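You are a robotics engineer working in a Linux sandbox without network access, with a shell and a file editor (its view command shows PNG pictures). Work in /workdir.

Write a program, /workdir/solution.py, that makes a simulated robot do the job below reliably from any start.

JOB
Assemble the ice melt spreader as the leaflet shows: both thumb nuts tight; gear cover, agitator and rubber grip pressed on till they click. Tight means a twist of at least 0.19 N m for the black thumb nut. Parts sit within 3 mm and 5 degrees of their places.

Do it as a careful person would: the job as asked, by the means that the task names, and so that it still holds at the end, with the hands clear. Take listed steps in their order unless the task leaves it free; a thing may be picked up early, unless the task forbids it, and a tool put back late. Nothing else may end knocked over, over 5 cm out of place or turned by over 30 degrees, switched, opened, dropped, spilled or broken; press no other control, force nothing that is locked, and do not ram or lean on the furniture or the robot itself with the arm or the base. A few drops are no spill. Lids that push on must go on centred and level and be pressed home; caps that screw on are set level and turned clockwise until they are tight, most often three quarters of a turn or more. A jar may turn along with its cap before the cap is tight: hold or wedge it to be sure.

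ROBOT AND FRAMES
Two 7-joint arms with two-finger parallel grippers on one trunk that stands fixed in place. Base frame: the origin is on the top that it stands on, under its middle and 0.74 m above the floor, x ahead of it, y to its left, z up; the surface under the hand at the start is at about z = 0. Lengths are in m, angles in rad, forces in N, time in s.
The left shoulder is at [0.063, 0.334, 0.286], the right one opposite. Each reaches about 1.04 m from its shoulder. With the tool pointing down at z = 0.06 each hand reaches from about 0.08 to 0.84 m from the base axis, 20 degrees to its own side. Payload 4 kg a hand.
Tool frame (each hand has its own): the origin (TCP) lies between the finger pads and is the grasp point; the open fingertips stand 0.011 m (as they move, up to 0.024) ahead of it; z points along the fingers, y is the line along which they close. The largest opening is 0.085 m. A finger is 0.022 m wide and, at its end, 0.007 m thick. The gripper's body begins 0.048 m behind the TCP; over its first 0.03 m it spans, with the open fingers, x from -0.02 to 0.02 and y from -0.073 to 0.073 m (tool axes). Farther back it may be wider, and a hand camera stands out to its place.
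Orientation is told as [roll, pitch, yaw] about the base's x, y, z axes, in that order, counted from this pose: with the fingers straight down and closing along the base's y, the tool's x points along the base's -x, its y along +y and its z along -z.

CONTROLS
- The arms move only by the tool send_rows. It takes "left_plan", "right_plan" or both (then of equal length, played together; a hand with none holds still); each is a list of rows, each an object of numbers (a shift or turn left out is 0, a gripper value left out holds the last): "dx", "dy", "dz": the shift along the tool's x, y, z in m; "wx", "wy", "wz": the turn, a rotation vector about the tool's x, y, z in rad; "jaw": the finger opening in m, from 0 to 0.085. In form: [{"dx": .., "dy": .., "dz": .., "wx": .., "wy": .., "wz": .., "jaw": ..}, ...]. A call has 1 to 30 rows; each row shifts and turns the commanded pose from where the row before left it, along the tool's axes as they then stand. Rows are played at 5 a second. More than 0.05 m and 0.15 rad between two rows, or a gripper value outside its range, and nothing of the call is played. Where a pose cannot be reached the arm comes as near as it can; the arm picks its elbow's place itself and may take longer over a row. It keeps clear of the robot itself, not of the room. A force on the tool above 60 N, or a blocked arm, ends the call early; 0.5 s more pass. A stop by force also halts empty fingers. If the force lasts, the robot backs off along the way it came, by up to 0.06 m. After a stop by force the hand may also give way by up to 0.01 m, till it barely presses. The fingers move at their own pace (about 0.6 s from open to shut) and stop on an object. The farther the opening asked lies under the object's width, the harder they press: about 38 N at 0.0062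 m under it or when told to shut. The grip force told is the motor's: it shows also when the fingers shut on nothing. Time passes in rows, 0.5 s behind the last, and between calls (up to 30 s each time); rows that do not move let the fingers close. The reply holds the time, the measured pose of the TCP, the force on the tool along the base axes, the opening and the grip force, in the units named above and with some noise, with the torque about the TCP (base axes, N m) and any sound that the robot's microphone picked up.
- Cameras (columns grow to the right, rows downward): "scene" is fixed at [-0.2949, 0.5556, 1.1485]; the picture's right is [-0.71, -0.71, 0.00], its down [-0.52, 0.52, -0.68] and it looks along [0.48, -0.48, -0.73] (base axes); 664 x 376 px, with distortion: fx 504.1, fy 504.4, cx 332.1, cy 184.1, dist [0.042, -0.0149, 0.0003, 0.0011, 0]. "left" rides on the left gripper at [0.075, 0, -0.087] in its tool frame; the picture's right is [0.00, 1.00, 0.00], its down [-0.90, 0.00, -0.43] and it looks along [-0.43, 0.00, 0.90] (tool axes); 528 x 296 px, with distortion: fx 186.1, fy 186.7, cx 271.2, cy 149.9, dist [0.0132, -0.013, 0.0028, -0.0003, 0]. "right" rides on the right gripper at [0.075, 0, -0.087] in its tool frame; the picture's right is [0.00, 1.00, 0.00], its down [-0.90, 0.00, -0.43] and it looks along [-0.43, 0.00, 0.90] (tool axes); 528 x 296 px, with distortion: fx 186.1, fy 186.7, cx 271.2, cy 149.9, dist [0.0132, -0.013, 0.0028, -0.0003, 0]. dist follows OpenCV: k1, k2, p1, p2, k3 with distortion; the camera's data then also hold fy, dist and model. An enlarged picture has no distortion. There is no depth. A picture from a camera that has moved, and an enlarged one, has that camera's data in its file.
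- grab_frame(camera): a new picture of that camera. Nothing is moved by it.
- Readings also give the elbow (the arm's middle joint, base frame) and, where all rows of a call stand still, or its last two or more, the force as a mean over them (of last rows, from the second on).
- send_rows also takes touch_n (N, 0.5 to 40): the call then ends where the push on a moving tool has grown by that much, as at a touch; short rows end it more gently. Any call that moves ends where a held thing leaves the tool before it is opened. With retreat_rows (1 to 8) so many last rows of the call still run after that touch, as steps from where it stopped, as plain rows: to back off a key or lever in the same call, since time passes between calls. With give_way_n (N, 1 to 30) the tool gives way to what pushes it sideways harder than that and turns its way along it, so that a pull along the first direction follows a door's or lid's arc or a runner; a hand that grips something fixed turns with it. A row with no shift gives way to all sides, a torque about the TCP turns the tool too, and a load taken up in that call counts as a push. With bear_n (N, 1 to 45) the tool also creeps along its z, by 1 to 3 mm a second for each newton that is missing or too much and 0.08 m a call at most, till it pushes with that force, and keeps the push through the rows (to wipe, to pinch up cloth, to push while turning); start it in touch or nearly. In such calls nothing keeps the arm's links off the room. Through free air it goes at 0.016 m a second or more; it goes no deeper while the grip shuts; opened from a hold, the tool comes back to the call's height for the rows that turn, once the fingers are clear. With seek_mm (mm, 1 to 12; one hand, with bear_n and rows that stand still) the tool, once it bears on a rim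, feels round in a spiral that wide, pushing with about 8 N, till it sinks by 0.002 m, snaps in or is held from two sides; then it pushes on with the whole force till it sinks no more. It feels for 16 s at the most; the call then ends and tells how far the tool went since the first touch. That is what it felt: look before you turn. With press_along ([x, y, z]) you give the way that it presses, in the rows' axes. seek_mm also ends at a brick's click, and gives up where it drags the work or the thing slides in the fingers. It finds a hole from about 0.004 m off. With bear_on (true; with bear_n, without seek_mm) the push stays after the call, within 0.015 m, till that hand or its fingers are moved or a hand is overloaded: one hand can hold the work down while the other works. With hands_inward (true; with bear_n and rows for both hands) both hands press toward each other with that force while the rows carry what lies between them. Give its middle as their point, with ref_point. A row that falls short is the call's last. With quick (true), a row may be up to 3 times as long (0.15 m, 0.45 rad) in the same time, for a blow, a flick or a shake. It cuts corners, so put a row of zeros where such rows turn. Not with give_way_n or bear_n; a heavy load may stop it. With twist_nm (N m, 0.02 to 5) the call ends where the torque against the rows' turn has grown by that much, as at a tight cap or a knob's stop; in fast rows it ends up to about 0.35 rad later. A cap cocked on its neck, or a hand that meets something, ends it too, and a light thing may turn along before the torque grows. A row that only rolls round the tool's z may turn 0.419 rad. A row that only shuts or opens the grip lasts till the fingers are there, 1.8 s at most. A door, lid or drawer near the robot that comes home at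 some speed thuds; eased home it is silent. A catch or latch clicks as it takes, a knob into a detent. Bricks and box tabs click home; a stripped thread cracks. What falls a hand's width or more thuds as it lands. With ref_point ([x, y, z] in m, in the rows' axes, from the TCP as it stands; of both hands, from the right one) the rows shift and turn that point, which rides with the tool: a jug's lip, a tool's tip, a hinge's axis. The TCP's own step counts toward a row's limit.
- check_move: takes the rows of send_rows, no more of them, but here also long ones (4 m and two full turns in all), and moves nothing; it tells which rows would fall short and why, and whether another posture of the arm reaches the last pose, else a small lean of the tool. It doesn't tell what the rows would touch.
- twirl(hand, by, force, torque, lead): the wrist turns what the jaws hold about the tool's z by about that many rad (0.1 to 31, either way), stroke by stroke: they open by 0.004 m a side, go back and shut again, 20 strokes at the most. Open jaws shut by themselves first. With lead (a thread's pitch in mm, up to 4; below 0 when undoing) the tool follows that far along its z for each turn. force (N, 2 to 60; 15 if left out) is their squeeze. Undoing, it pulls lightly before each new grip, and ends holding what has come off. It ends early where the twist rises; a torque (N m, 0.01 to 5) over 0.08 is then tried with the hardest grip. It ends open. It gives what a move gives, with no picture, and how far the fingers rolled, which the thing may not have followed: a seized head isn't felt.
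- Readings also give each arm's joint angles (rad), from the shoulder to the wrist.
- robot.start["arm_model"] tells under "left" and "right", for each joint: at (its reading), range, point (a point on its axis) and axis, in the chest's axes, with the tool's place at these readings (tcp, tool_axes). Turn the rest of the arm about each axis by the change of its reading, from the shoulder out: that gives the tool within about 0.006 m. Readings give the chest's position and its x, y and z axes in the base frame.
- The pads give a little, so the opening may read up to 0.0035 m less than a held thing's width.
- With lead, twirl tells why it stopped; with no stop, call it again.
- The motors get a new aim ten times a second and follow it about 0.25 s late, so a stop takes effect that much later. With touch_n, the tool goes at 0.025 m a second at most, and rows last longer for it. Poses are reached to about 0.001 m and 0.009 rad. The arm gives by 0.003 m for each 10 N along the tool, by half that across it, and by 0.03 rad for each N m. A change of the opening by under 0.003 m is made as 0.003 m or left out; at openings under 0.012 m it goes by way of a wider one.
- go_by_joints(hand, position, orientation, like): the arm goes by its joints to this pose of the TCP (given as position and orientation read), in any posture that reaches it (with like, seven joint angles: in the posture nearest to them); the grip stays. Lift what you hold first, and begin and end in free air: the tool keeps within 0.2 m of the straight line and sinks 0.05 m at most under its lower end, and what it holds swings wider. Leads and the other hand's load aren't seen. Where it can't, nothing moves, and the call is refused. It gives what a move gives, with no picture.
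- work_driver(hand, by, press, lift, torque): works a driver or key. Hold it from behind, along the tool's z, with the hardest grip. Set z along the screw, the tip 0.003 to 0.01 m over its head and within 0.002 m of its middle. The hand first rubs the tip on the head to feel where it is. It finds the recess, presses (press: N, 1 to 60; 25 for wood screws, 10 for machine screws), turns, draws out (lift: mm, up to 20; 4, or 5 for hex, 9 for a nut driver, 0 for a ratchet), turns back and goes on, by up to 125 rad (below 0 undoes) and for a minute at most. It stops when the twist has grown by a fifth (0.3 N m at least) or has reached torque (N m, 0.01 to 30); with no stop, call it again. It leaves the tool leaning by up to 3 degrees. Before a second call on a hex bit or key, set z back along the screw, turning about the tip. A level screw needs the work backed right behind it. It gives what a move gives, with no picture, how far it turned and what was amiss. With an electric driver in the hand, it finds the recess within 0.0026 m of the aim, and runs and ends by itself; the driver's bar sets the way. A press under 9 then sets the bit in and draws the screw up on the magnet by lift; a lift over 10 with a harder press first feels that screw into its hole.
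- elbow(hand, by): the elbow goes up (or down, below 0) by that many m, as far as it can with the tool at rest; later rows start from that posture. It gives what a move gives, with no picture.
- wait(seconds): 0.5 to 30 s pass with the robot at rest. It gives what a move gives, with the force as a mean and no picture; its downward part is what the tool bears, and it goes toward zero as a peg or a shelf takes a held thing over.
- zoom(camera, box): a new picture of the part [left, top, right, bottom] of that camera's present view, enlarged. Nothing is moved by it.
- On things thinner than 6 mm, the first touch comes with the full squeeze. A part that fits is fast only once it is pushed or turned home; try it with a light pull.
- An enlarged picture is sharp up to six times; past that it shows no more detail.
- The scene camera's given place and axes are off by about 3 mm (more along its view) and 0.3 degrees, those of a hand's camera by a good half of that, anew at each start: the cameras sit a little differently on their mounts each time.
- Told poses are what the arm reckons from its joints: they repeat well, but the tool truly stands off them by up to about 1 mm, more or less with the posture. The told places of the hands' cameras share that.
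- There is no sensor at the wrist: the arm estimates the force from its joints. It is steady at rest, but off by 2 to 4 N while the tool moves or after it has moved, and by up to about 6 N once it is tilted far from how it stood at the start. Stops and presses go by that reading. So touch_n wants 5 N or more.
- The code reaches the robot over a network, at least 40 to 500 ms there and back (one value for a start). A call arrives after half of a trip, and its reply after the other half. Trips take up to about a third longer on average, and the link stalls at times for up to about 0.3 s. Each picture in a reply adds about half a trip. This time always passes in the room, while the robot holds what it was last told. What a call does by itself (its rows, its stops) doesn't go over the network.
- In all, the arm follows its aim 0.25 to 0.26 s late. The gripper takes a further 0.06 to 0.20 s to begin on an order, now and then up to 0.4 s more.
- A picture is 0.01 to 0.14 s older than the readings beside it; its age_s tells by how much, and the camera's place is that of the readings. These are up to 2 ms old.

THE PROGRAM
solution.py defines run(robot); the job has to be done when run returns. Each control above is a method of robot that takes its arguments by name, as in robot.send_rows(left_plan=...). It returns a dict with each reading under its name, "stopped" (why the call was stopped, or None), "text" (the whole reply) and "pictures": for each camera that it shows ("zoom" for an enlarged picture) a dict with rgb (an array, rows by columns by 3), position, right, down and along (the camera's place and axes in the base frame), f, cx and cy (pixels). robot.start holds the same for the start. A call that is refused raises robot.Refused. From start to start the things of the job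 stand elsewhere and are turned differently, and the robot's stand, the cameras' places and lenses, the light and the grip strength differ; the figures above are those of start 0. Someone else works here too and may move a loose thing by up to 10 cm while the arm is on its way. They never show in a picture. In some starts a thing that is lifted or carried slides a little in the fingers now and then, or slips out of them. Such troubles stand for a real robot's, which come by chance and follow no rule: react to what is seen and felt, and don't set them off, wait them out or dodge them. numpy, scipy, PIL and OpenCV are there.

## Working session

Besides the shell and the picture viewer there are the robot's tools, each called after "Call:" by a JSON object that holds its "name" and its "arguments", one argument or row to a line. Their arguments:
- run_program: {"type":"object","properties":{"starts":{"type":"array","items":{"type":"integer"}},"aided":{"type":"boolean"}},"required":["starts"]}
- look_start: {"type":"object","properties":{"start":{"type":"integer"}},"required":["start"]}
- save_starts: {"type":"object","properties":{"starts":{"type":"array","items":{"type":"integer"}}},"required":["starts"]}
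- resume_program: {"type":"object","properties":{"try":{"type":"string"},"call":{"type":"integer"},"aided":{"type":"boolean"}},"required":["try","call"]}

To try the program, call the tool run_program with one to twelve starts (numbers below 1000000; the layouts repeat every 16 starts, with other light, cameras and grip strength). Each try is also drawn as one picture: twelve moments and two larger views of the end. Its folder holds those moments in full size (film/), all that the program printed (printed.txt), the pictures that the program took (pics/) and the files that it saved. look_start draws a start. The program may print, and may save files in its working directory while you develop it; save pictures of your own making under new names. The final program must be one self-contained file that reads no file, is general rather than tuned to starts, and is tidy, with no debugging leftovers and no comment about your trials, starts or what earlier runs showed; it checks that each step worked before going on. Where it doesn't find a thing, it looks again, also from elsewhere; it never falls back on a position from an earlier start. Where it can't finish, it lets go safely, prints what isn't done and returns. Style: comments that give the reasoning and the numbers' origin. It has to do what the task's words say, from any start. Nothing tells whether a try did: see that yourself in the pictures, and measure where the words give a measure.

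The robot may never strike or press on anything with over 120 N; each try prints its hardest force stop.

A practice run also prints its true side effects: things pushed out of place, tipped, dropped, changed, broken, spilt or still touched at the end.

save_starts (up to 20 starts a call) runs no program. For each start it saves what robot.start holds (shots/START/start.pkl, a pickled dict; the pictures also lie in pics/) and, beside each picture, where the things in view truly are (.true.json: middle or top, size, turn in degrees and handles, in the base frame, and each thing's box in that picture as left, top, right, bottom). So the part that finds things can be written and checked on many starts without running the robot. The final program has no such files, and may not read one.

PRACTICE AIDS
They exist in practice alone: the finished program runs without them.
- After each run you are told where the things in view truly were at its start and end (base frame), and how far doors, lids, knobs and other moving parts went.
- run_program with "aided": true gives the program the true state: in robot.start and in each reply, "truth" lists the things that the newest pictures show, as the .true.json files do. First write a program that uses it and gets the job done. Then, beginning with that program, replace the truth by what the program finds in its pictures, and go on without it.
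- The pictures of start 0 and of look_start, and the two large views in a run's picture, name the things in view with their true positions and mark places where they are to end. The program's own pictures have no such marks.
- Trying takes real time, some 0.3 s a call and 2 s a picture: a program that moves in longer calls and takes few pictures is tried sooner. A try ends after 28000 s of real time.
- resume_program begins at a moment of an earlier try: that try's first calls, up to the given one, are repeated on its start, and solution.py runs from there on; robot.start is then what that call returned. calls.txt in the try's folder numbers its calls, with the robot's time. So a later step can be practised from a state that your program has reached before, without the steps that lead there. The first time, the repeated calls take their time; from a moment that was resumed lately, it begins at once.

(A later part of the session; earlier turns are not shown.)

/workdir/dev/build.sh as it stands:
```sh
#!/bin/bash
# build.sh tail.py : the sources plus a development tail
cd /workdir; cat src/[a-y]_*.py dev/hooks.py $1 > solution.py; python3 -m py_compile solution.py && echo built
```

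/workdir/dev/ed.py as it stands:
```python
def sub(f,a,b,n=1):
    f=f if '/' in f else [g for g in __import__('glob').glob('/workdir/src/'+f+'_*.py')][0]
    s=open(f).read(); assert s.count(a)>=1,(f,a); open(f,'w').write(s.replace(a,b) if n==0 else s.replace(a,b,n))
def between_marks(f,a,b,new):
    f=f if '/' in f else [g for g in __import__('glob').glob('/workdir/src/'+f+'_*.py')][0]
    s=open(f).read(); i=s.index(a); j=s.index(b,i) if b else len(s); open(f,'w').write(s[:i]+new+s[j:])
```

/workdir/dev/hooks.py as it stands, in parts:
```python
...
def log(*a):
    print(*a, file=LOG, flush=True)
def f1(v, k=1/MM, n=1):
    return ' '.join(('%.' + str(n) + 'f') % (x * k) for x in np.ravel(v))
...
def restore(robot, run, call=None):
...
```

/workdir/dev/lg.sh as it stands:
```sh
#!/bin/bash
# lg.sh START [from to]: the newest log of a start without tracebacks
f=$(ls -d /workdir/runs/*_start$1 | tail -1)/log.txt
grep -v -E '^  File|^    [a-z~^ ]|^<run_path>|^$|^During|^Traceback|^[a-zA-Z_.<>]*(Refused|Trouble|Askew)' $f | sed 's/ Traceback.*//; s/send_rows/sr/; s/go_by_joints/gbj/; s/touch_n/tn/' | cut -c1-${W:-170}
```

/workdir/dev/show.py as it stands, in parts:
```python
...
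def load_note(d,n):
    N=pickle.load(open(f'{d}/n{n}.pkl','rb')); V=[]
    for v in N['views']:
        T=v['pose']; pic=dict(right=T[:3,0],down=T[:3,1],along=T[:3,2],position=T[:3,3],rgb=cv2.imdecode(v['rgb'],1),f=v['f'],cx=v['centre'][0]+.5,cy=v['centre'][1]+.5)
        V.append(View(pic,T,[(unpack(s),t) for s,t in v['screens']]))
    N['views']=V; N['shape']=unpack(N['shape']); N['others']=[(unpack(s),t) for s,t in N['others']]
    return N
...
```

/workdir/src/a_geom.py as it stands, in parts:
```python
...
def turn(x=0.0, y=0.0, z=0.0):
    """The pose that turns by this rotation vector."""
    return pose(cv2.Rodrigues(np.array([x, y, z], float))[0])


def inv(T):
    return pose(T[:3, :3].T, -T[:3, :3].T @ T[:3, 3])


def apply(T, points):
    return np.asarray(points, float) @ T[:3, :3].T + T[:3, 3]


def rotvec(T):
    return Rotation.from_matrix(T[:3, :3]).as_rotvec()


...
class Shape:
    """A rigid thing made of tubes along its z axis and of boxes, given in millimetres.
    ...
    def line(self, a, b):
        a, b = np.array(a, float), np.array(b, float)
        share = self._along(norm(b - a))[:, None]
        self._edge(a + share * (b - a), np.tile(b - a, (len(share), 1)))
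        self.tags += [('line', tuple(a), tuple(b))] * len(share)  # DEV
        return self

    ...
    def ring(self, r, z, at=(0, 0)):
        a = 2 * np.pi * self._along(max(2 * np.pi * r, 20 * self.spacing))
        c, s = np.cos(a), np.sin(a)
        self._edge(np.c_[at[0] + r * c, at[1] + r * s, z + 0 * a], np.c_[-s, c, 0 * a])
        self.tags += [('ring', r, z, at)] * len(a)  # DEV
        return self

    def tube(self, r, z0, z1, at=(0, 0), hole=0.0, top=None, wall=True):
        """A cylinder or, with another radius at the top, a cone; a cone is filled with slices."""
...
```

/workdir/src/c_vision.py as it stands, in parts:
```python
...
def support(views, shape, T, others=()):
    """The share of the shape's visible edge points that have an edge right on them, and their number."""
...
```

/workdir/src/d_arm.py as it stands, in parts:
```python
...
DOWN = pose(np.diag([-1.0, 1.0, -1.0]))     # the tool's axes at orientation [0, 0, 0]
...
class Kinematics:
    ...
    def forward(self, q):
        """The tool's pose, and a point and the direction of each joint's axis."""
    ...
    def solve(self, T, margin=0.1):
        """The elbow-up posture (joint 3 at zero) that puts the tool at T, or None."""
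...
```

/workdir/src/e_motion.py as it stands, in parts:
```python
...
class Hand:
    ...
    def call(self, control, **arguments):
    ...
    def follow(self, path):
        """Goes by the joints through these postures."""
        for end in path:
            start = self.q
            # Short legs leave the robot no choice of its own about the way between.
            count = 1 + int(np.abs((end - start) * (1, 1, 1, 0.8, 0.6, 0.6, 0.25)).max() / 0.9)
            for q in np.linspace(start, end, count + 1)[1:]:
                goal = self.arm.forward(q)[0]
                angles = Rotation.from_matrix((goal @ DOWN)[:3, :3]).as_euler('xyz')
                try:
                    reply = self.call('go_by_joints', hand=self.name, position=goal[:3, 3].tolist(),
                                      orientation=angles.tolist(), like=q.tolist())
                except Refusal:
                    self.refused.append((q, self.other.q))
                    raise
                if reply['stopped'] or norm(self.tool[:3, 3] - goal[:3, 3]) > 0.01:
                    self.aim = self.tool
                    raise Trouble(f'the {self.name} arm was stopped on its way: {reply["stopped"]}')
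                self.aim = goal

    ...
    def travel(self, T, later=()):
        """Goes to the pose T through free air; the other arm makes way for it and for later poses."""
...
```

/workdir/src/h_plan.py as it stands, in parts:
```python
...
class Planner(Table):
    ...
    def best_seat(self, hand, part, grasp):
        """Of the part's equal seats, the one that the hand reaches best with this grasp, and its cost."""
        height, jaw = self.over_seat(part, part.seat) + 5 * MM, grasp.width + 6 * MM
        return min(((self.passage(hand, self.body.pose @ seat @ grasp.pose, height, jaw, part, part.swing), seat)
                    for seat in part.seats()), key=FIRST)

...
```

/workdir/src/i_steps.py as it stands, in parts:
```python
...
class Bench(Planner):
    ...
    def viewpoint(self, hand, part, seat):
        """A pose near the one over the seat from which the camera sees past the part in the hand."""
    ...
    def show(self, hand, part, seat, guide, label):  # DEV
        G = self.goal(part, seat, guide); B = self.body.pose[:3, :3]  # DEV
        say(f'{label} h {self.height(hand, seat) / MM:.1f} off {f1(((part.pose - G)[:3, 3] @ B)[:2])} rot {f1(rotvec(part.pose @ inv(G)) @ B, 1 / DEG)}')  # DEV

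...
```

View /tmp/a.png

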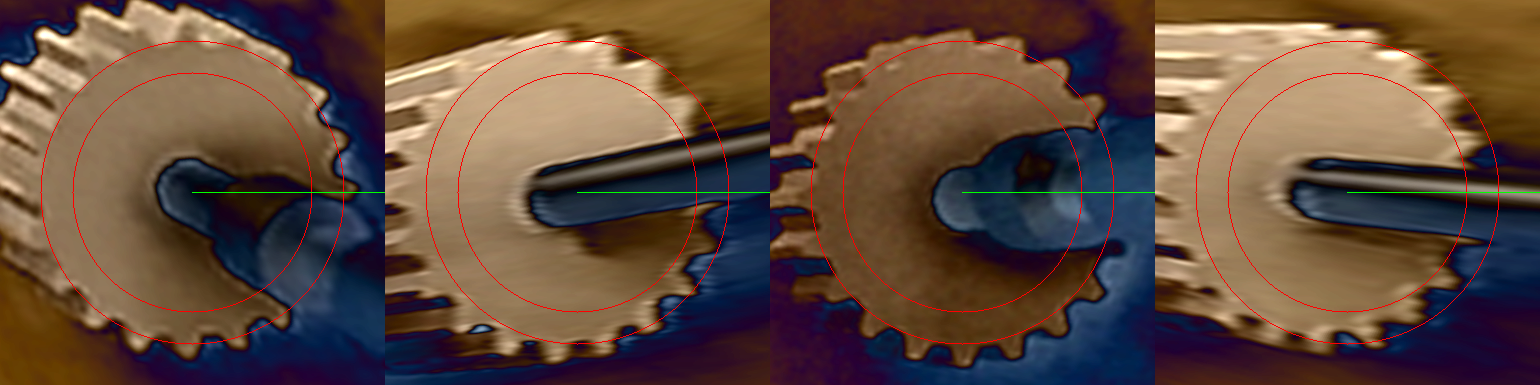

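```bash
cd /workdir; W=170 dev/lg.sh 317 | grep -A14 "n17 gripped"; python3 - <<'EOF'
exec(open('/workdir/dev/ed.py').read())
sub('e','''                except Refusal:
                    self.refused''','''                except Refusal:
                    log('REFUSED', f1(self.q, 1, 2), '->', f1(q, 1, 2), traceback.format_exc().split('refused go_by_joints')[-1].strip()[:200])  # DEV
                    self.refused''')
EOF
cat > /tmp/h.py <<'EOF'
exec(open('/workdir/dev/show.py').read().split("if __name__")[0])
import re
D=[]
for d in sorted(glob.glob('/workdir/runs/063_start*'))+['/workdir/runs/065_start317']:
    for m in re.finditer(r'n(\d+) gear crank s0\.(8[5-9]|9)',open(d+'/log.txt').read()):
        N=load_note(d,m[1]); D.append((N['views'][-1:],N['T'],N['others']))
print(len(D))
def gear(root,tip,faces,tips=True,w0=1.6,w1=0.75,n=20,phase=0):
    s=Shape(1.5).tube(root,faces[0],faces[-1],wall=False).tube(4,5.5,62,wall=False).tube(6.9,14,47,wall=False)
    for a in np.arange(n)*2*np.pi/n+phase:
        for z in faces:
            c=apply(turn(z=a),[(root,-w0,z),(tip,-w1,z),(tip,w1,z),(root,w0,z)])
            for p,q in zip(c,c[1:]): s.line(p,q)
        if tips:
            for y in (-w1,w1): s.line(*apply(turn(z=a),[(tip,y,faces[0]),(tip,y,faces[-1])]))
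    return s
def sc(s): return np.mean([support(v,s,T,o)[0] for v,T,o in D])
for root,tip in ((17,19.8),(17.7,20.3),(18.2,20.8),(18.7,21.3)):
    print(root,tip,[ '%.2f'%sc(gear(root,tip,f)) for f in ((0,5.5),(0,6),(-0.5,5.5),(0.5,5.5),(0,5))],'phase %.2f'%sc(gear(root,tip,(0,5.5),phase=np.pi/20)))
for r in (17,18,19,20): print('ring',r,'%.2f'%sc(Shape(1.5).tube(r,0,5.5).ring(r,0).ring(r,5.5).tube(4,5.5,62,wall=False)))
EOF
python3 /tmp/h.py
```

```text
n17 gripped s0.90 d 0.3 0.8 -0.5 r 0.3 -0.1 0.3
  [171] t309 l sr  p 492.0 165.1 65.8 F 2 -0 -3 Tz -0.06 w 6.0  
  [172] t310 l sr  p 492.5 165.2 135.1 F 1 -1 -4 Tz -0.11 w 6.0  
  [173] t322 r gbj  p 97.6 -366.2 491.5 F 1 2 -0 Tz -0.30 w 85.2  
  [174] t325 r gbj  p 112.7 -328.8 491.4 F -1 -1 1 Tz 0.13 w 85.2  
  [175] t328 r gbj  p 96.2 -292.5 491.2 F 2 -0 1 Tz -0.06 w 85.2  
  [176] t331 r gbj  p 192.5 -313.3 415.1 F -2 1 -0 Tz -0.10 w 85.2  
  [177] t333 r gbj  p 204.1 -412.5 315.2 F 1 -1 2 Tz -0.13 w 85.2  
  [178] t335 r gbj  p 127.5 -445.6 415.1 F 1 -1 -1 Tz -0.14 w 85.2  
  [179] t337 r gbj  p 61.2 -383.4 491.3 F -0 -1 -1 Tz -0.06 w 85.2  
  [180] t340 r gbj  p 144.2 -434.8 414.9 F -0 -1 1 Tz -0.02 w 85.2  
  [181] t342 r gbj  p 220.7 -371.8 315.2 F 1 0 0 Tz -0.11 w 85.2  
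  [182] t345 r gbj  p 200.5 -277.8 383.3 F -1 -1 0 Tz -0.12 w 85.2  
  [183] t347 r gbj  p 123.3 -237.9 444.4 F 2 -2 -0 Tz -0.26 w 85.2  
  [184] t349 r gbj  p 58.8 -277.7 490.9 F 0 0 2 Tz -0.09 w 85.2  
40
17 19.8 ['0.41', '0.40', '0.42', '0.41', '0.42'] phase 0.45
17.7 20.3 ['0.51', '0.47', '0.51', '0.51', '0.56'] phase 0.47
18.2 20.8 ['0.61', '0.55', '0.62', '0.60', '0.69'] phase 0.49
18.7 21.3 ['0.59', '0.53', '0.60', '0.58', '0.67'] phase 0.49
ring 17 0.23
ring 18 0.38
ring 19 0.45
ring 20 0.47
```

```bash
cd /workdir; cat >> /tmp/h.py <<'EOF'
print()
for root,tip in ((18.2,20.8),(18.5,20.8),(18.5,21.1),(18.2,21.1)):
    print(root,tip,[ '%.2f'%sc(gear(root,tip,f)) for f in ((0,5),(0,4.6),(-0.4,4.6),(0.3,4.8),(-0.3,4.9))],[ '%.2f'%sc(gear(root,tip,(0,4.8),w0=a,w1=b)) for a,b in((1.6,.5),(1.3,.75),(1.9,.75),(1.6,1))],'%.2f'%sc(gear(root,tip,(0,4.8),False)))
EOF
sed -i 's/^for root,tip in ((17,19.8).*/for root,tip in ():/; s/^for r in (17,18,19,20)/for r in ()/' /tmp/h.py; python3 /tmp/h.py; cat > dev/tail12.py <<'EOF'


def run(robot):
    b = restore(robot, '065_start317', 172)
    h = b.hands[0]; part = h.held
    goal = np.array([-0.17, 0.77, 0.00, 1.89, -1.39, 0.92, 2.05])
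    print(f1(h.q, 1, 2))
    try: h.travel(h.arm.forward(goal)[0])
    except Trouble as e: print(e)
EOF
dev/build.sh dev/tail12.py
```

```text
40

18.2 20.8 ['0.69', '0.64', '0.64', '0.65', '0.68'] ['0.65', '0.65', '0.67', '0.66'] 0.63
18.5 20.8 ['0.70', '0.65', '0.65', '0.66', '0.69'] ['0.66', '0.66', '0.68', '0.67'] 0.64
18.5 21.1 ['0.70', '0.65', '0.65', '0.67', '0.69'] ['0.67', '0.67', '0.68', '0.67'] 0.64
18.2 21.1 ['0.69', '0.64', '0.65', '0.66', '0.69'] ['0.66', '0.66', '0.68', '0.66'] 0.64
built
```

Call:
{"name": "resume_program", "arguments": {
  "try": "065_start317",
  "call": 172,
  "aided": true
}}

```text
start 317: the program ran to its end; ended at 323 s after 6 calls; force stops 0; side effects: none; picture: runs/066_start317/film.png
truly, at the start (base frame, m): spreader body middle [0.265, -0.3, 0.061], turned 3.0 degrees; gear spindle middle [0.543, -0.023, 0.064], turned -121.0 degrees; gear crank middle [0.189, -0.394, 0.025], turned 179.0 degrees; spinner disc middle [0.254, 0.085, 0.011], turned 139.0 degrees; hopper deck middle [0.409, 0.108, 0.009], turned 175.0 degrees; flow disc middle [0.371, -0.019, 0.01], turned -125.0 degrees; hopper middle [0.576, -0.663, 0.04], turned -145.0 degrees; lump sieve middle [0.28, -0.572, 0.012], turned -119.0 degrees; gear cover middle [0.35, -0.119, 0.018], turned 40.0 degrees; black thumb nut middle [0.21, -0.035, 0.008], turned -33.0 degrees; black thumb nut middle [0.444, -0.147, 0.008], turned 119.0 degrees; agitator middle [0.492, -0.208, 0.009], turned 102.0 degrees; rubber grip middle [0.423, -0.482, 0.015], turned -84.0 degrees; crank rest middle [0.51, -0.447, 0.027], turned -90.0 degrees; spindle holder middle [0.543, -0.023, 0.008], turned -121.0 degrees; spreader leaflet middle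 [0.671, -0.313, 0.133], turned -86.0 degrees
truly, at the end (base frame, m): spreader body middle [0.265, -0.3, 0.061], turned 3.0 degrees; gear spindle middle [0.291, -0.298, 0.084], turned -147.0 degrees; gear crank middle [0.537, 0.111, 0.025], turned 24.0 degrees; spinner disc middle [0.254, 0.085, 0.011], turned 139.0 degrees; hopper deck middle [0.409, 0.108, 0.009], turned 175.0 degrees; flow disc middle [0.371, -0.019, 0.01], turned -125.0 degrees; hopper middle [0.576, -0.663, 0.04], turned -145.0 degrees; lump sieve middle [0.28, -0.572, 0.012], turned -119.0 degrees; gear cover middle [0.35, -0.119, 0.018], turned 40.0 degrees; black thumb nut middle [0.21, -0.035, 0.008], turned -33.0 degrees; black thumb nut middle [0.444, -0.147, 0.008], turned 119.0 degrees; agitator middle [0.492, -0.208, 0.009], turned 102.0 degrees; rubber grip middle [0.423, -0.482, 0.015], turned -84.0 degrees; spindle holder middle [0.543, -0.023, 0.008], turned -121.0 degrees
-0.13 0.58 0.01 2.25 -1.64 0.79 -0.68
the gear crank has slipped out
```

```bash
cd /workdir; W=250 dev/lg.sh 317; W=250 dev/lg.sh 317 >/dev/null; grep -A32 "n17 gripped" runs/065_start317/log.txt | grep " l " | cut -c1-150
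```

```text
  [174] t320 l gbj  p 580.7 172.1 122.8 F 0 -1 -4 Tz 0.11 w 0.0  
DROPPED gear crank at 559 120 110 from body 288 406 110 ['_run_code', '<module>', 'run', 'travel', 'follow']
  LANDED scene 537 111 25 tilt 21 yaw 24.0
  LANDED left 537 111 25 tilt 21 yaw 24.0
  [171] t309 l send_rows  p 492.0 165.1 65.8 F 2 -0 -3 Tz -0.06 w 6.0  
  [172] t310 l send_rows  p 492.5 165.2 135.1 F 1 -1 -4 Tz -0.11 w 6.0  
  [196] t386 l go_by_joints  p 340.4 129.1 400.6 F 3 -1 -6 Tz -0.37 w 6.0  
  [197] t389 l go_by_joints  p 112.8 328.2 491.5 F 3 -4 -2 Tz 0.02 w 6.0  
```

```bash
cd /workdir; grep -n -A3 "== black" runs/063_start320/log.txt | cut -c1-150; grep -A24 "\[574\]" runs/063_start320/log.txt | grep "^  \[\|==" | cut -c1-150; cat > dev/tail12.py <<'EOF'


def run(robot):
    b = restore(robot, '063_start320', 570)
    h = b.hands[0]; part = h.held
    cost, seat = b.best_seat(h, part, h.grasp)
    T = b.viewpoint(h, part, seat); q = h.arm.solve(T)
    print(f1(h.q, 1, 2), '|', f1(q, 1, 2), f1(T[:3, 3]), f1(rotvec(T @ DOWN), 1, 3))
    try: h.travel(T, [b.body.pose @ seat @ inv(h.hold)])
    except Trouble as e: print(e)
EOF
dev/build.sh dev/tail12.py
```

```text
283:== black thumb nut: left, tilt 0 cost 1.2
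284-  [261] t477 l go_by_joints  p 501.9 -166.2 116.9 F 0 -3 0 Tz 0.22 w 84.7  
285-  [262] t479 l send_rows  p 501.4 -167.1 117.0 F -0 -0 -2 Tz 0.27 w 43.7  
286-n83 black thumb nut s0.77 d 0.2 0.0 -0.1 r -0.1 -0.0 0.1
--
352:== black thumb nut: detour by left, tilt 30 cost inf to 440 40
353-  [331] t744 l go_by_joints  p 272.8 -39.9 292.1 F -1 -1 -1 Tz 0.06 w 85.1  
354-  [332] t746 l go_by_joints  p 233.9 -222.7 228.8 F 0 -1 1 Tz 0.19 w 85.1  
355-  [333] t749 l go_by_joints  p 142.7 -339.0 120.3 F 0 0 -1 Tz 0.27 w 85.1  
--
375:== black thumb nut: left, tilt 0 cost 1.5
376-  [355] t795 l go_by_joints  p 440.5 39.7 117.2 F -1 0 -1 Tz 0.09 w 41.6  
377-  [356] t796 l send_rows  p 440.4 39.8 116.9 F -1 0 -1 Tz 0.10 w 41.6  
378-n103 black thumb nut s0.74 d -0.2 0.2 0.1 r 0.0 -0.0 0.0
  [574] t1415 l go_by_joints  p 112.3 328.3 491.5 F -1 -0 0 Tz 0.18 w 24.5  
  [576] t1449 l go_by_joints  p 334.1 183.0 386.2 F -1 1 -0 Tz 0.20 w 24.5  
  [577] t1452 l go_by_joints  p 413.9 62.9 118.3 F 1 3 -0 Tz 0.41 w 24.5  
  [580] t1458 l send_rows {'touch_n': 8} p 414.2 62.8 43.6 F -1 1 2 Tz 0.45 w 24.5  
  [581] t1462 l send_rows {'touch_n': 6} p 414.4 62.6 28.3 F 1 2 2 Tz 0.32 w 24.5 stopped in row 13 (left hand): TOUCH 
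  [582] t1463 l send_rows  p 414.4 62.6 28.3 F 2 2 1 Tz 0.29 w 40.9  
built
```

Call:
{"name": "resume_program", "arguments": {
  "try": "063_start320",
  "call": 570,
  "aided": true
}}

```text
start 320: the program ran to its end; ended at 1356 s after 3 calls; force stops 0; side effects: spread grip is still touched; picture: runs/067_start320/film.png
truly, at the start (base frame, m): spreader body middle [0.309, -0.196, 0.061], turned -92.0 degrees; gear spindle middle [0.467, -0.07, 0.064], turned -58.0 degrees; gear crank middle [0.263, -0.377, 0.025], turned 137.0 degrees; hopper deck middle [0.501, 0.118, 0.009], turned 27.0 degrees; flow disc middle [0.347, -0.012, 0.01], turned 160.0 degrees; hopper middle [0.523, -0.592, 0.04], turned 112.0 degrees; lump sieve middle [0.305, -0.511, 0.012], turned -122.0 degrees; gear cover middle [0.242, 0.029, 0.018], turned 12.0 degrees; black thumb nut middle [0.502, -0.167, 0.008], turned 109.0 degrees; black thumb nut middle [0.139, -0.34, 0.008], turned -110.0 degrees; agitator middle [0.432, -0.142, 0.009], turned -160.0 degrees; rubber grip middle [0.216, -0.149, 0.015], turned -89.0 degrees; spreader leaflet middle [0.633, -0.212, 0.133], turned -90.0 degrees; spindle holder middle [0.467, -0.07, 0.008], turned -58.0 degrees; crank rest middle [0.46, -0.397, 0.027], turned -90.0 degrees
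truly, at the end (base frame, m): spreader body middle [0.31, -0.196, 0.061], turned -94.0 degrees; gear spindle middle [0.308, -0.222, 0.084], turned -94.0 degrees; gear crank middle [0.303, -0.282, 0.038], turned -94.0 degrees; hopper deck middle [0.307, -0.222, 0.118], turned 86.0 degrees; flow disc middle [0.308, -0.223, 0.123], turned -95.0 degrees; hopper middle [0.523, -0.592, 0.04], turned 112.0 degrees; lump sieve middle [0.305, -0.511, 0.012], turned -122.0 degrees; gear cover middle [0.307, -0.229, 0.068], turned -94.0 degrees; black thumb nut middle [0.272, -0.168, 0.121], turned 155.0 degrees; black thumb nut middle [0.344, -0.277, 0.121], turned 39.0 degrees; agitator middle [0.308, -0.222, 0.142], turned -94.0 degrees; rubber grip middle [0.304, -0.136, 0.172], turned 41.0 degrees; spindle holder middle [0.468, -0.07, 0.008], turned -58.0 degrees; spreader leaflet middle [0.633, -0.212, 0.133], turned -90.0 degrees; crank rest middle [0.46, -0.397, 0.027], turned -90.0 degrees
0.01 -0.85 0.00 1.70 0.00 1.85 -0.00 | 0.63 0.60 0.00 1.73 -0.96 1.05 2.15 311.9 -123.9 198.2 -0.381 0.723 0.918
```

```bash
cd /workdir; grep -B32 -m1 STUCK runs/063_start320/log.txt | cut -c1-120 | head -16
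```

```text
  [539] t1265 l send_rows  p 400.1 65.5 117.6 F -1 2 -2 Tz 0.31 w 45.8  
n149 rubber grip s0.88 d -3.3 -0.6 -0.3 r -0.3 -0.0 -0.1
  flip lead 0.11 err 181 186 -0 yaw 180
  [542] t1270 l send_rows {'touch_n': 8} p 396.5 65.1 61.9 F -0 1 0 Tz 0.39 w 45.8  
n150 rubber grip s0.79 d 0.2 0.8 0.7 r 0.2 0.0 0.1
  [544] t1274 l send_rows {'touch_n': 8} p 397.0 65.7 28.2 F -1 0 2 Tz 0.39 w 45.8  
n151 rubber grip s0.76 d 0.1 -0.5 0.3 r -0.3 -0.0 -0.1
  [546] t1276 l send_rows  p 396.5 65.9 28.5 F 1 2 2 Tz 0.20 w 24.5  
width 24.5 of 28.0
n152 gripped s0.77 d -0.1 0.1 0.2 r 0.1 0.1 -0.1
  [549] t1279 l send_rows  p 396.6 66.0 47.8 F 1 2 -3 Tz 0.00 w 24.5  
  [550] t1280 l send_rows  p 395.5 65.9 117.7 F -1 2 -3 Tz 0.26 w 24.5  
  [551] t1283 r go_by_joints  p 112.3 -328.4 491.2 F -1 0 -0 Tz -0.06 w 85.1  
  [552] t1286 r go_by_joints  p 98.1 -365.7 490.9 F -2 1 -0 Tz 0.02 w 85.1  
  [553] t1297 r go_by_joints  p 143.7 -472.4 315.4 F 1 1 0 Tz 0.04 w 85.1  
  [554] t1300 r go_by_joints  p 61.5 -381.6 491.3 F -0 -3 -1 Tz 0.11 w 85.1  
```

```bash
cd /workdir; sed -i "s/'063_start320', 570/'063_start320', 550/" dev/tail12.py; dev/build.sh dev/tail12.py
```

```text
built
```

Call:
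{"name": "resume_program", "arguments": {
  "try": "063_start320",
  "call": 550,
  "aided": true
}}

```text
start 320: the program ran to its end; ended at 1350 s after 29 calls; force stops 0; side effects: spread grip is still touched; picture: runs/068_start320/film.png
truly, at the start (base frame, m): spreader body middle [0.309, -0.196, 0.061], turned -92.0 degrees; gear spindle middle [0.467, -0.07, 0.064], turned -58.0 degrees; gear crank middle [0.263, -0.377, 0.025], turned 137.0 degrees; hopper deck middle [0.501, 0.118, 0.009], turned 27.0 degrees; flow disc middle [0.347, -0.012, 0.01], turned 160.0 degrees; hopper middle [0.523, -0.592, 0.04], turned 112.0 degrees; lump sieve middle [0.305, -0.511, 0.012], turned -122.0 degrees; gear cover middle [0.242, 0.029, 0.018], turned 12.0 degrees; black thumb nut middle [0.502, -0.167, 0.008], turned 109.0 degrees; black thumb nut middle [0.139, -0.34, 0.008], turned -110.0 degrees; agitator middle [0.432, -0.142, 0.009], turned -160.0 degrees; rubber grip middle [0.216, -0.149, 0.015], turned -89.0 degrees; spreader leaflet middle [0.633, -0.212, 0.133], turned -90.0 degrees; spindle holder middle [0.467, -0.07, 0.008], turned -58.0 degrees; crank rest middle [0.46, -0.397, 0.027], turned -90.0 degrees
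truly, at the end (base frame, m): spreader body middle [0.31, -0.196, 0.061], turned -94.0 degrees; gear spindle middle [0.308, -0.222, 0.084], turned -94.0 degrees; gear crank middle [0.303, -0.282, 0.038], turned -94.0 degrees; hopper deck middle [0.307, -0.222, 0.118], turned 86.0 degrees; flow disc middle [0.308, -0.223, 0.123], turned -95.0 degrees; hopper middle [0.523, -0.592, 0.04], turned 112.0 degrees; lump sieve middle [0.305, -0.511, 0.012], turned -122.0 degrees; gear cover middle [0.307, -0.229, 0.068], turned -94.0 degrees; black thumb nut middle [0.272, -0.168, 0.121], turned 155.0 degrees; black thumb nut middle [0.344, -0.277, 0.121], turned 39.0 degrees; agitator middle [0.308, -0.222, 0.142], turned -94.0 degrees; crank rest middle [0.46, -0.397, 0.027], turned -90.0 degrees
0.12 0.59 -0.01 2.23 -1.41 0.78 -0.44 | 0.63 0.60 0.00 1.73 -0.96 1.05 2.15 311.9 -123.9 198.2 -0.381 0.723 0.918
the left arm finds no free way
```

```bash
cd /workdir; W=330 dev/lg.sh 320 | head -20; sed -n '549,556p' runs/063_start320/calls.txt
```

```text
REFUSED 0.12 0.59 -0.01 2.23 -1.41 0.78 -0.44 -> 0.63 0.52 0.00 1.67 -0.90 1.13 2.03 : it found no way there; nothing moved
  [552] t1285 r gbj  p 111.6 -328.8 491.5 F 0 2 -1 Tz -0.15 w 85.1  
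REFUSED 0.12 0.59 -0.01 2.23 -1.41 0.78 -0.44 -> 0.63 0.52 0.00 1.67 -0.90 1.13 2.03 : it found no way there; nothing moved
  [553] t1288 r gbj  p 98.0 -365.7 491.3 F -0 -1 2 Tz 0.11 w 85.1  
REFUSED 0.12 0.59 -0.01 2.23 -1.41 0.78 -0.44 -> 0.63 0.52 0.00 1.67 -0.90 1.13 2.03 : it found no way there; nothing moved
  [554] t1299 r gbj  p 143.7 -472.3 315.8 F 1 -0 0 Tz -0.04 w 85.1  
  [555] t1302 r gbj  p 62.0 -382.6 491.2 F 0 -3 0 Tz -0.06 w 85.1  
REFUSED 0.12 0.59 -0.01 2.23 -1.41 0.78 -0.44 -> 0.63 0.52 0.00 1.67 -0.90 1.13 2.03 : it found no way there; nothing moved
  [556] t1304 r gbj  p 143.0 -433.9 415.1 F 1 -1 -0 Tz 0.11 w 85.1  
  [557] t1307 r gbj  p 220.5 -371.0 315.7 F 1 -2 1 Tz 0.11 w 85.1  
  [558] t1309 r gbj  p 200.2 -276.6 383.3 F -1 1 -1 Tz -0.06 w 85.1  
  [559] t1312 r gbj  p 122.5 -237.4 444.6 F 1 -0 0 Tz 0.23 w 85.1  
  [560] t1314 r gbj  p 58.4 -277.8 491.4 F 2 2 0 Tz 0.07 w 85.1  
REFUSED 0.12 0.59 -0.01 2.23 -1.41 0.78 -0.44 -> 0.63 0.52 0.00 1.67 -0.90 1.13 2.03 : it found no way there; nothing moved
  [561] t1318 r gbj  p 165.7 -248.9 415.4 F -0 1 0 Tz 0.07 w 85.1  
  [562] t1321 r gbj  p 220.5 -371.5 315.7 F 1 2 0 Tz 0.06 w 85.1  
REFUSED 0.12 0.59 -0.01 2.23 -1.41 0.78 -0.44 -> 0.63 0.52 0.00 1.67 -0.90 1.13 2.03 : it found no way there; nothing moved
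  [563] t1324 r gbj  p 181.8 -243.5 383.6 F 2 -0 -1 Tz 0.04 w 85.1  
  [564] t1327 r gbj  p 68.3 -219.2 445.0 F 1 2 -1 Tz -0.02 w 85.1  
  [565] t1330 r gbj  p 22.1 -294.0 491.2 F 2 3 -0 Tz 0.21 w 85.1  
549 1279.2 s send_rows
550 1280.4 s send_rows
551 1283.3 s go_by_joints
552 1286.5 s go_by_joints
553 1297.3 s go_by_joints
554 1299.5 s go_by_joints
555 1302.6 s go_by_joints
556 1305.1 s go_by_joints
```

```bash
cd /workdir; cat > dev/tail12.py <<'EOF'


def run(robot):
    b = restore(robot, '063_start320', 550)
    h = b.hands[0]; part = h.held
    a = h.q.copy(); z = np.array([0.63, 0.52, 0.00, 1.67, -0.90, 1.13, 2.03])
    def go(q):
        goal = h.arm.forward(q)[0]; angles = Rotation.from_matrix((goal @ DOWN)[:3, :3]).as_euler('xyz')
        try:
            h.call('go_by_joints', hand=h.name, position=goal[:3, 3].tolist(), orientation=angles.tolist(), like=q.tolist()); print('ok', f1(q, 1, 2), '|', f1(h.q, 1, 2)); return True
        except Refusal as e: print('no', f1(q, 1, 2), f1(angles, 1, 2))
    for s in (1, 0.9, 0.8, 0.66, 0.5):
        if go(a + s * (z - a)): break
    for s in (1, 0.9, 0.8):
        if go(a + s * (z - a)): break
    go(z + [0, 0, 0, 0, 0, 0, 0.1]); go(z); go(a)
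EOF
dev/build.sh dev/tail12.py
```

```text
built
```

Call:
{"name": "resume_program", "arguments": {
  "try": "063_start320",
  "call": 550,
  "aided": false
}}

```text
start 320: the program ran to its end; ended at 1296 s after 8 calls; force stops 0; side effects: spread grip is still touched; picture: runs/069_start320/film.png
truly, at the start (base frame, m): spreader body middle [0.309, -0.196, 0.061], turned -92.0 degrees; gear spindle middle [0.467, -0.07, 0.064], turned -58.0 degrees; gear crank middle [0.263, -0.377, 0.025], turned 137.0 degrees; hopper deck middle [0.501, 0.118, 0.009], turned 27.0 degrees; flow disc middle [0.347, -0.012, 0.01], turned 160.0 degrees; hopper middle [0.523, -0.592, 0.04], turned 112.0 degrees; lump sieve middle [0.305, -0.511, 0.012], turned -122.0 degrees; gear cover middle [0.242, 0.029, 0.018], turned 12.0 degrees; black thumb nut middle [0.502, -0.167, 0.008], turned 109.0 degrees; black thumb nut middle [0.139, -0.34, 0.008], turned -110.0 degrees; agitator middle [0.432, -0.142, 0.009], turned -160.0 degrees; rubber grip middle [0.216, -0.149, 0.015], turned -89.0 degrees; spreader leaflet middle [0.633, -0.212, 0.133], turned -90.0 degrees; spindle holder middle [0.467, -0.07, 0.008], turned -58.0 degrees; crank rest middle [0.46, -0.397, 0.027], turned -90.0 degrees
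truly, at the end (base frame, m): spreader body middle [0.31, -0.196, 0.061], turned -94.0 degrees; gear crank middle [0.303, -0.282, 0.038], turned -94.0 degrees; spinner disc middle [0.308, -0.223, 0.097], turned -5.0 degrees; hopper deck middle [0.307, -0.222, 0.118], turned 86.0 degrees; flow disc middle [0.308, -0.223, 0.123], turned -95.0 degrees; hopper middle [0.523, -0.592, 0.04], turned 112.0 degrees; lump sieve middle [0.305, -0.511, 0.012], turned -122.0 degrees; gear cover middle [0.307, -0.229, 0.068], turned -94.0 degrees; black thumb nut middle [0.272, -0.168, 0.121], turned 155.0 degrees; black thumb nut middle [0.344, -0.277, 0.121], turned 39.0 degrees; agitator middle [0.308, -0.222, 0.142], turned -94.0 degrees; rubber grip middle [0.303, -0.137, 0.224], turned 40.0 degrees; spindle holder middle [0.468, -0.07, 0.008], turned -58.0 degrees; spreader leaflet middle [0.633, -0.212, 0.133], turned -90.0 degrees; crank rest middle [0.46, -0.397, 0.027], turned -90.0 degrees
no 0.63 0.52 0.00 1.67 -0.90 1.13 2.03 -0.01 0.79 0.96
no 0.58 0.53 -0.00 1.73 -0.95 1.09 1.78 0.30 0.76 1.45
ok 0.53 0.53 -0.00 1.78 -1.00 1.06 1.54 | 0.52 0.54 -0.02 1.78 -0.99 1.06 1.53
ok 0.63 0.52 0.00 1.67 -0.90 1.13 2.03 | 0.59 0.52 -0.06 1.67 -0.87 1.11 2.01
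ok 0.63 0.52 0.00 1.67 -0.90 1.13 2.13 | 0.60 0.52 -0.04 1.67 -0.88 1.11 2.12
ok 0.63 0.52 0.00 1.67 -0.90 1.13 2.03 | 0.61 0.52 -0.03 1.67 -0.89 1.12 2.02
no 0.12 0.59 -0.01 2.23 -1.41 0.78 -0.44 0.01 -0.79 -1.56
```

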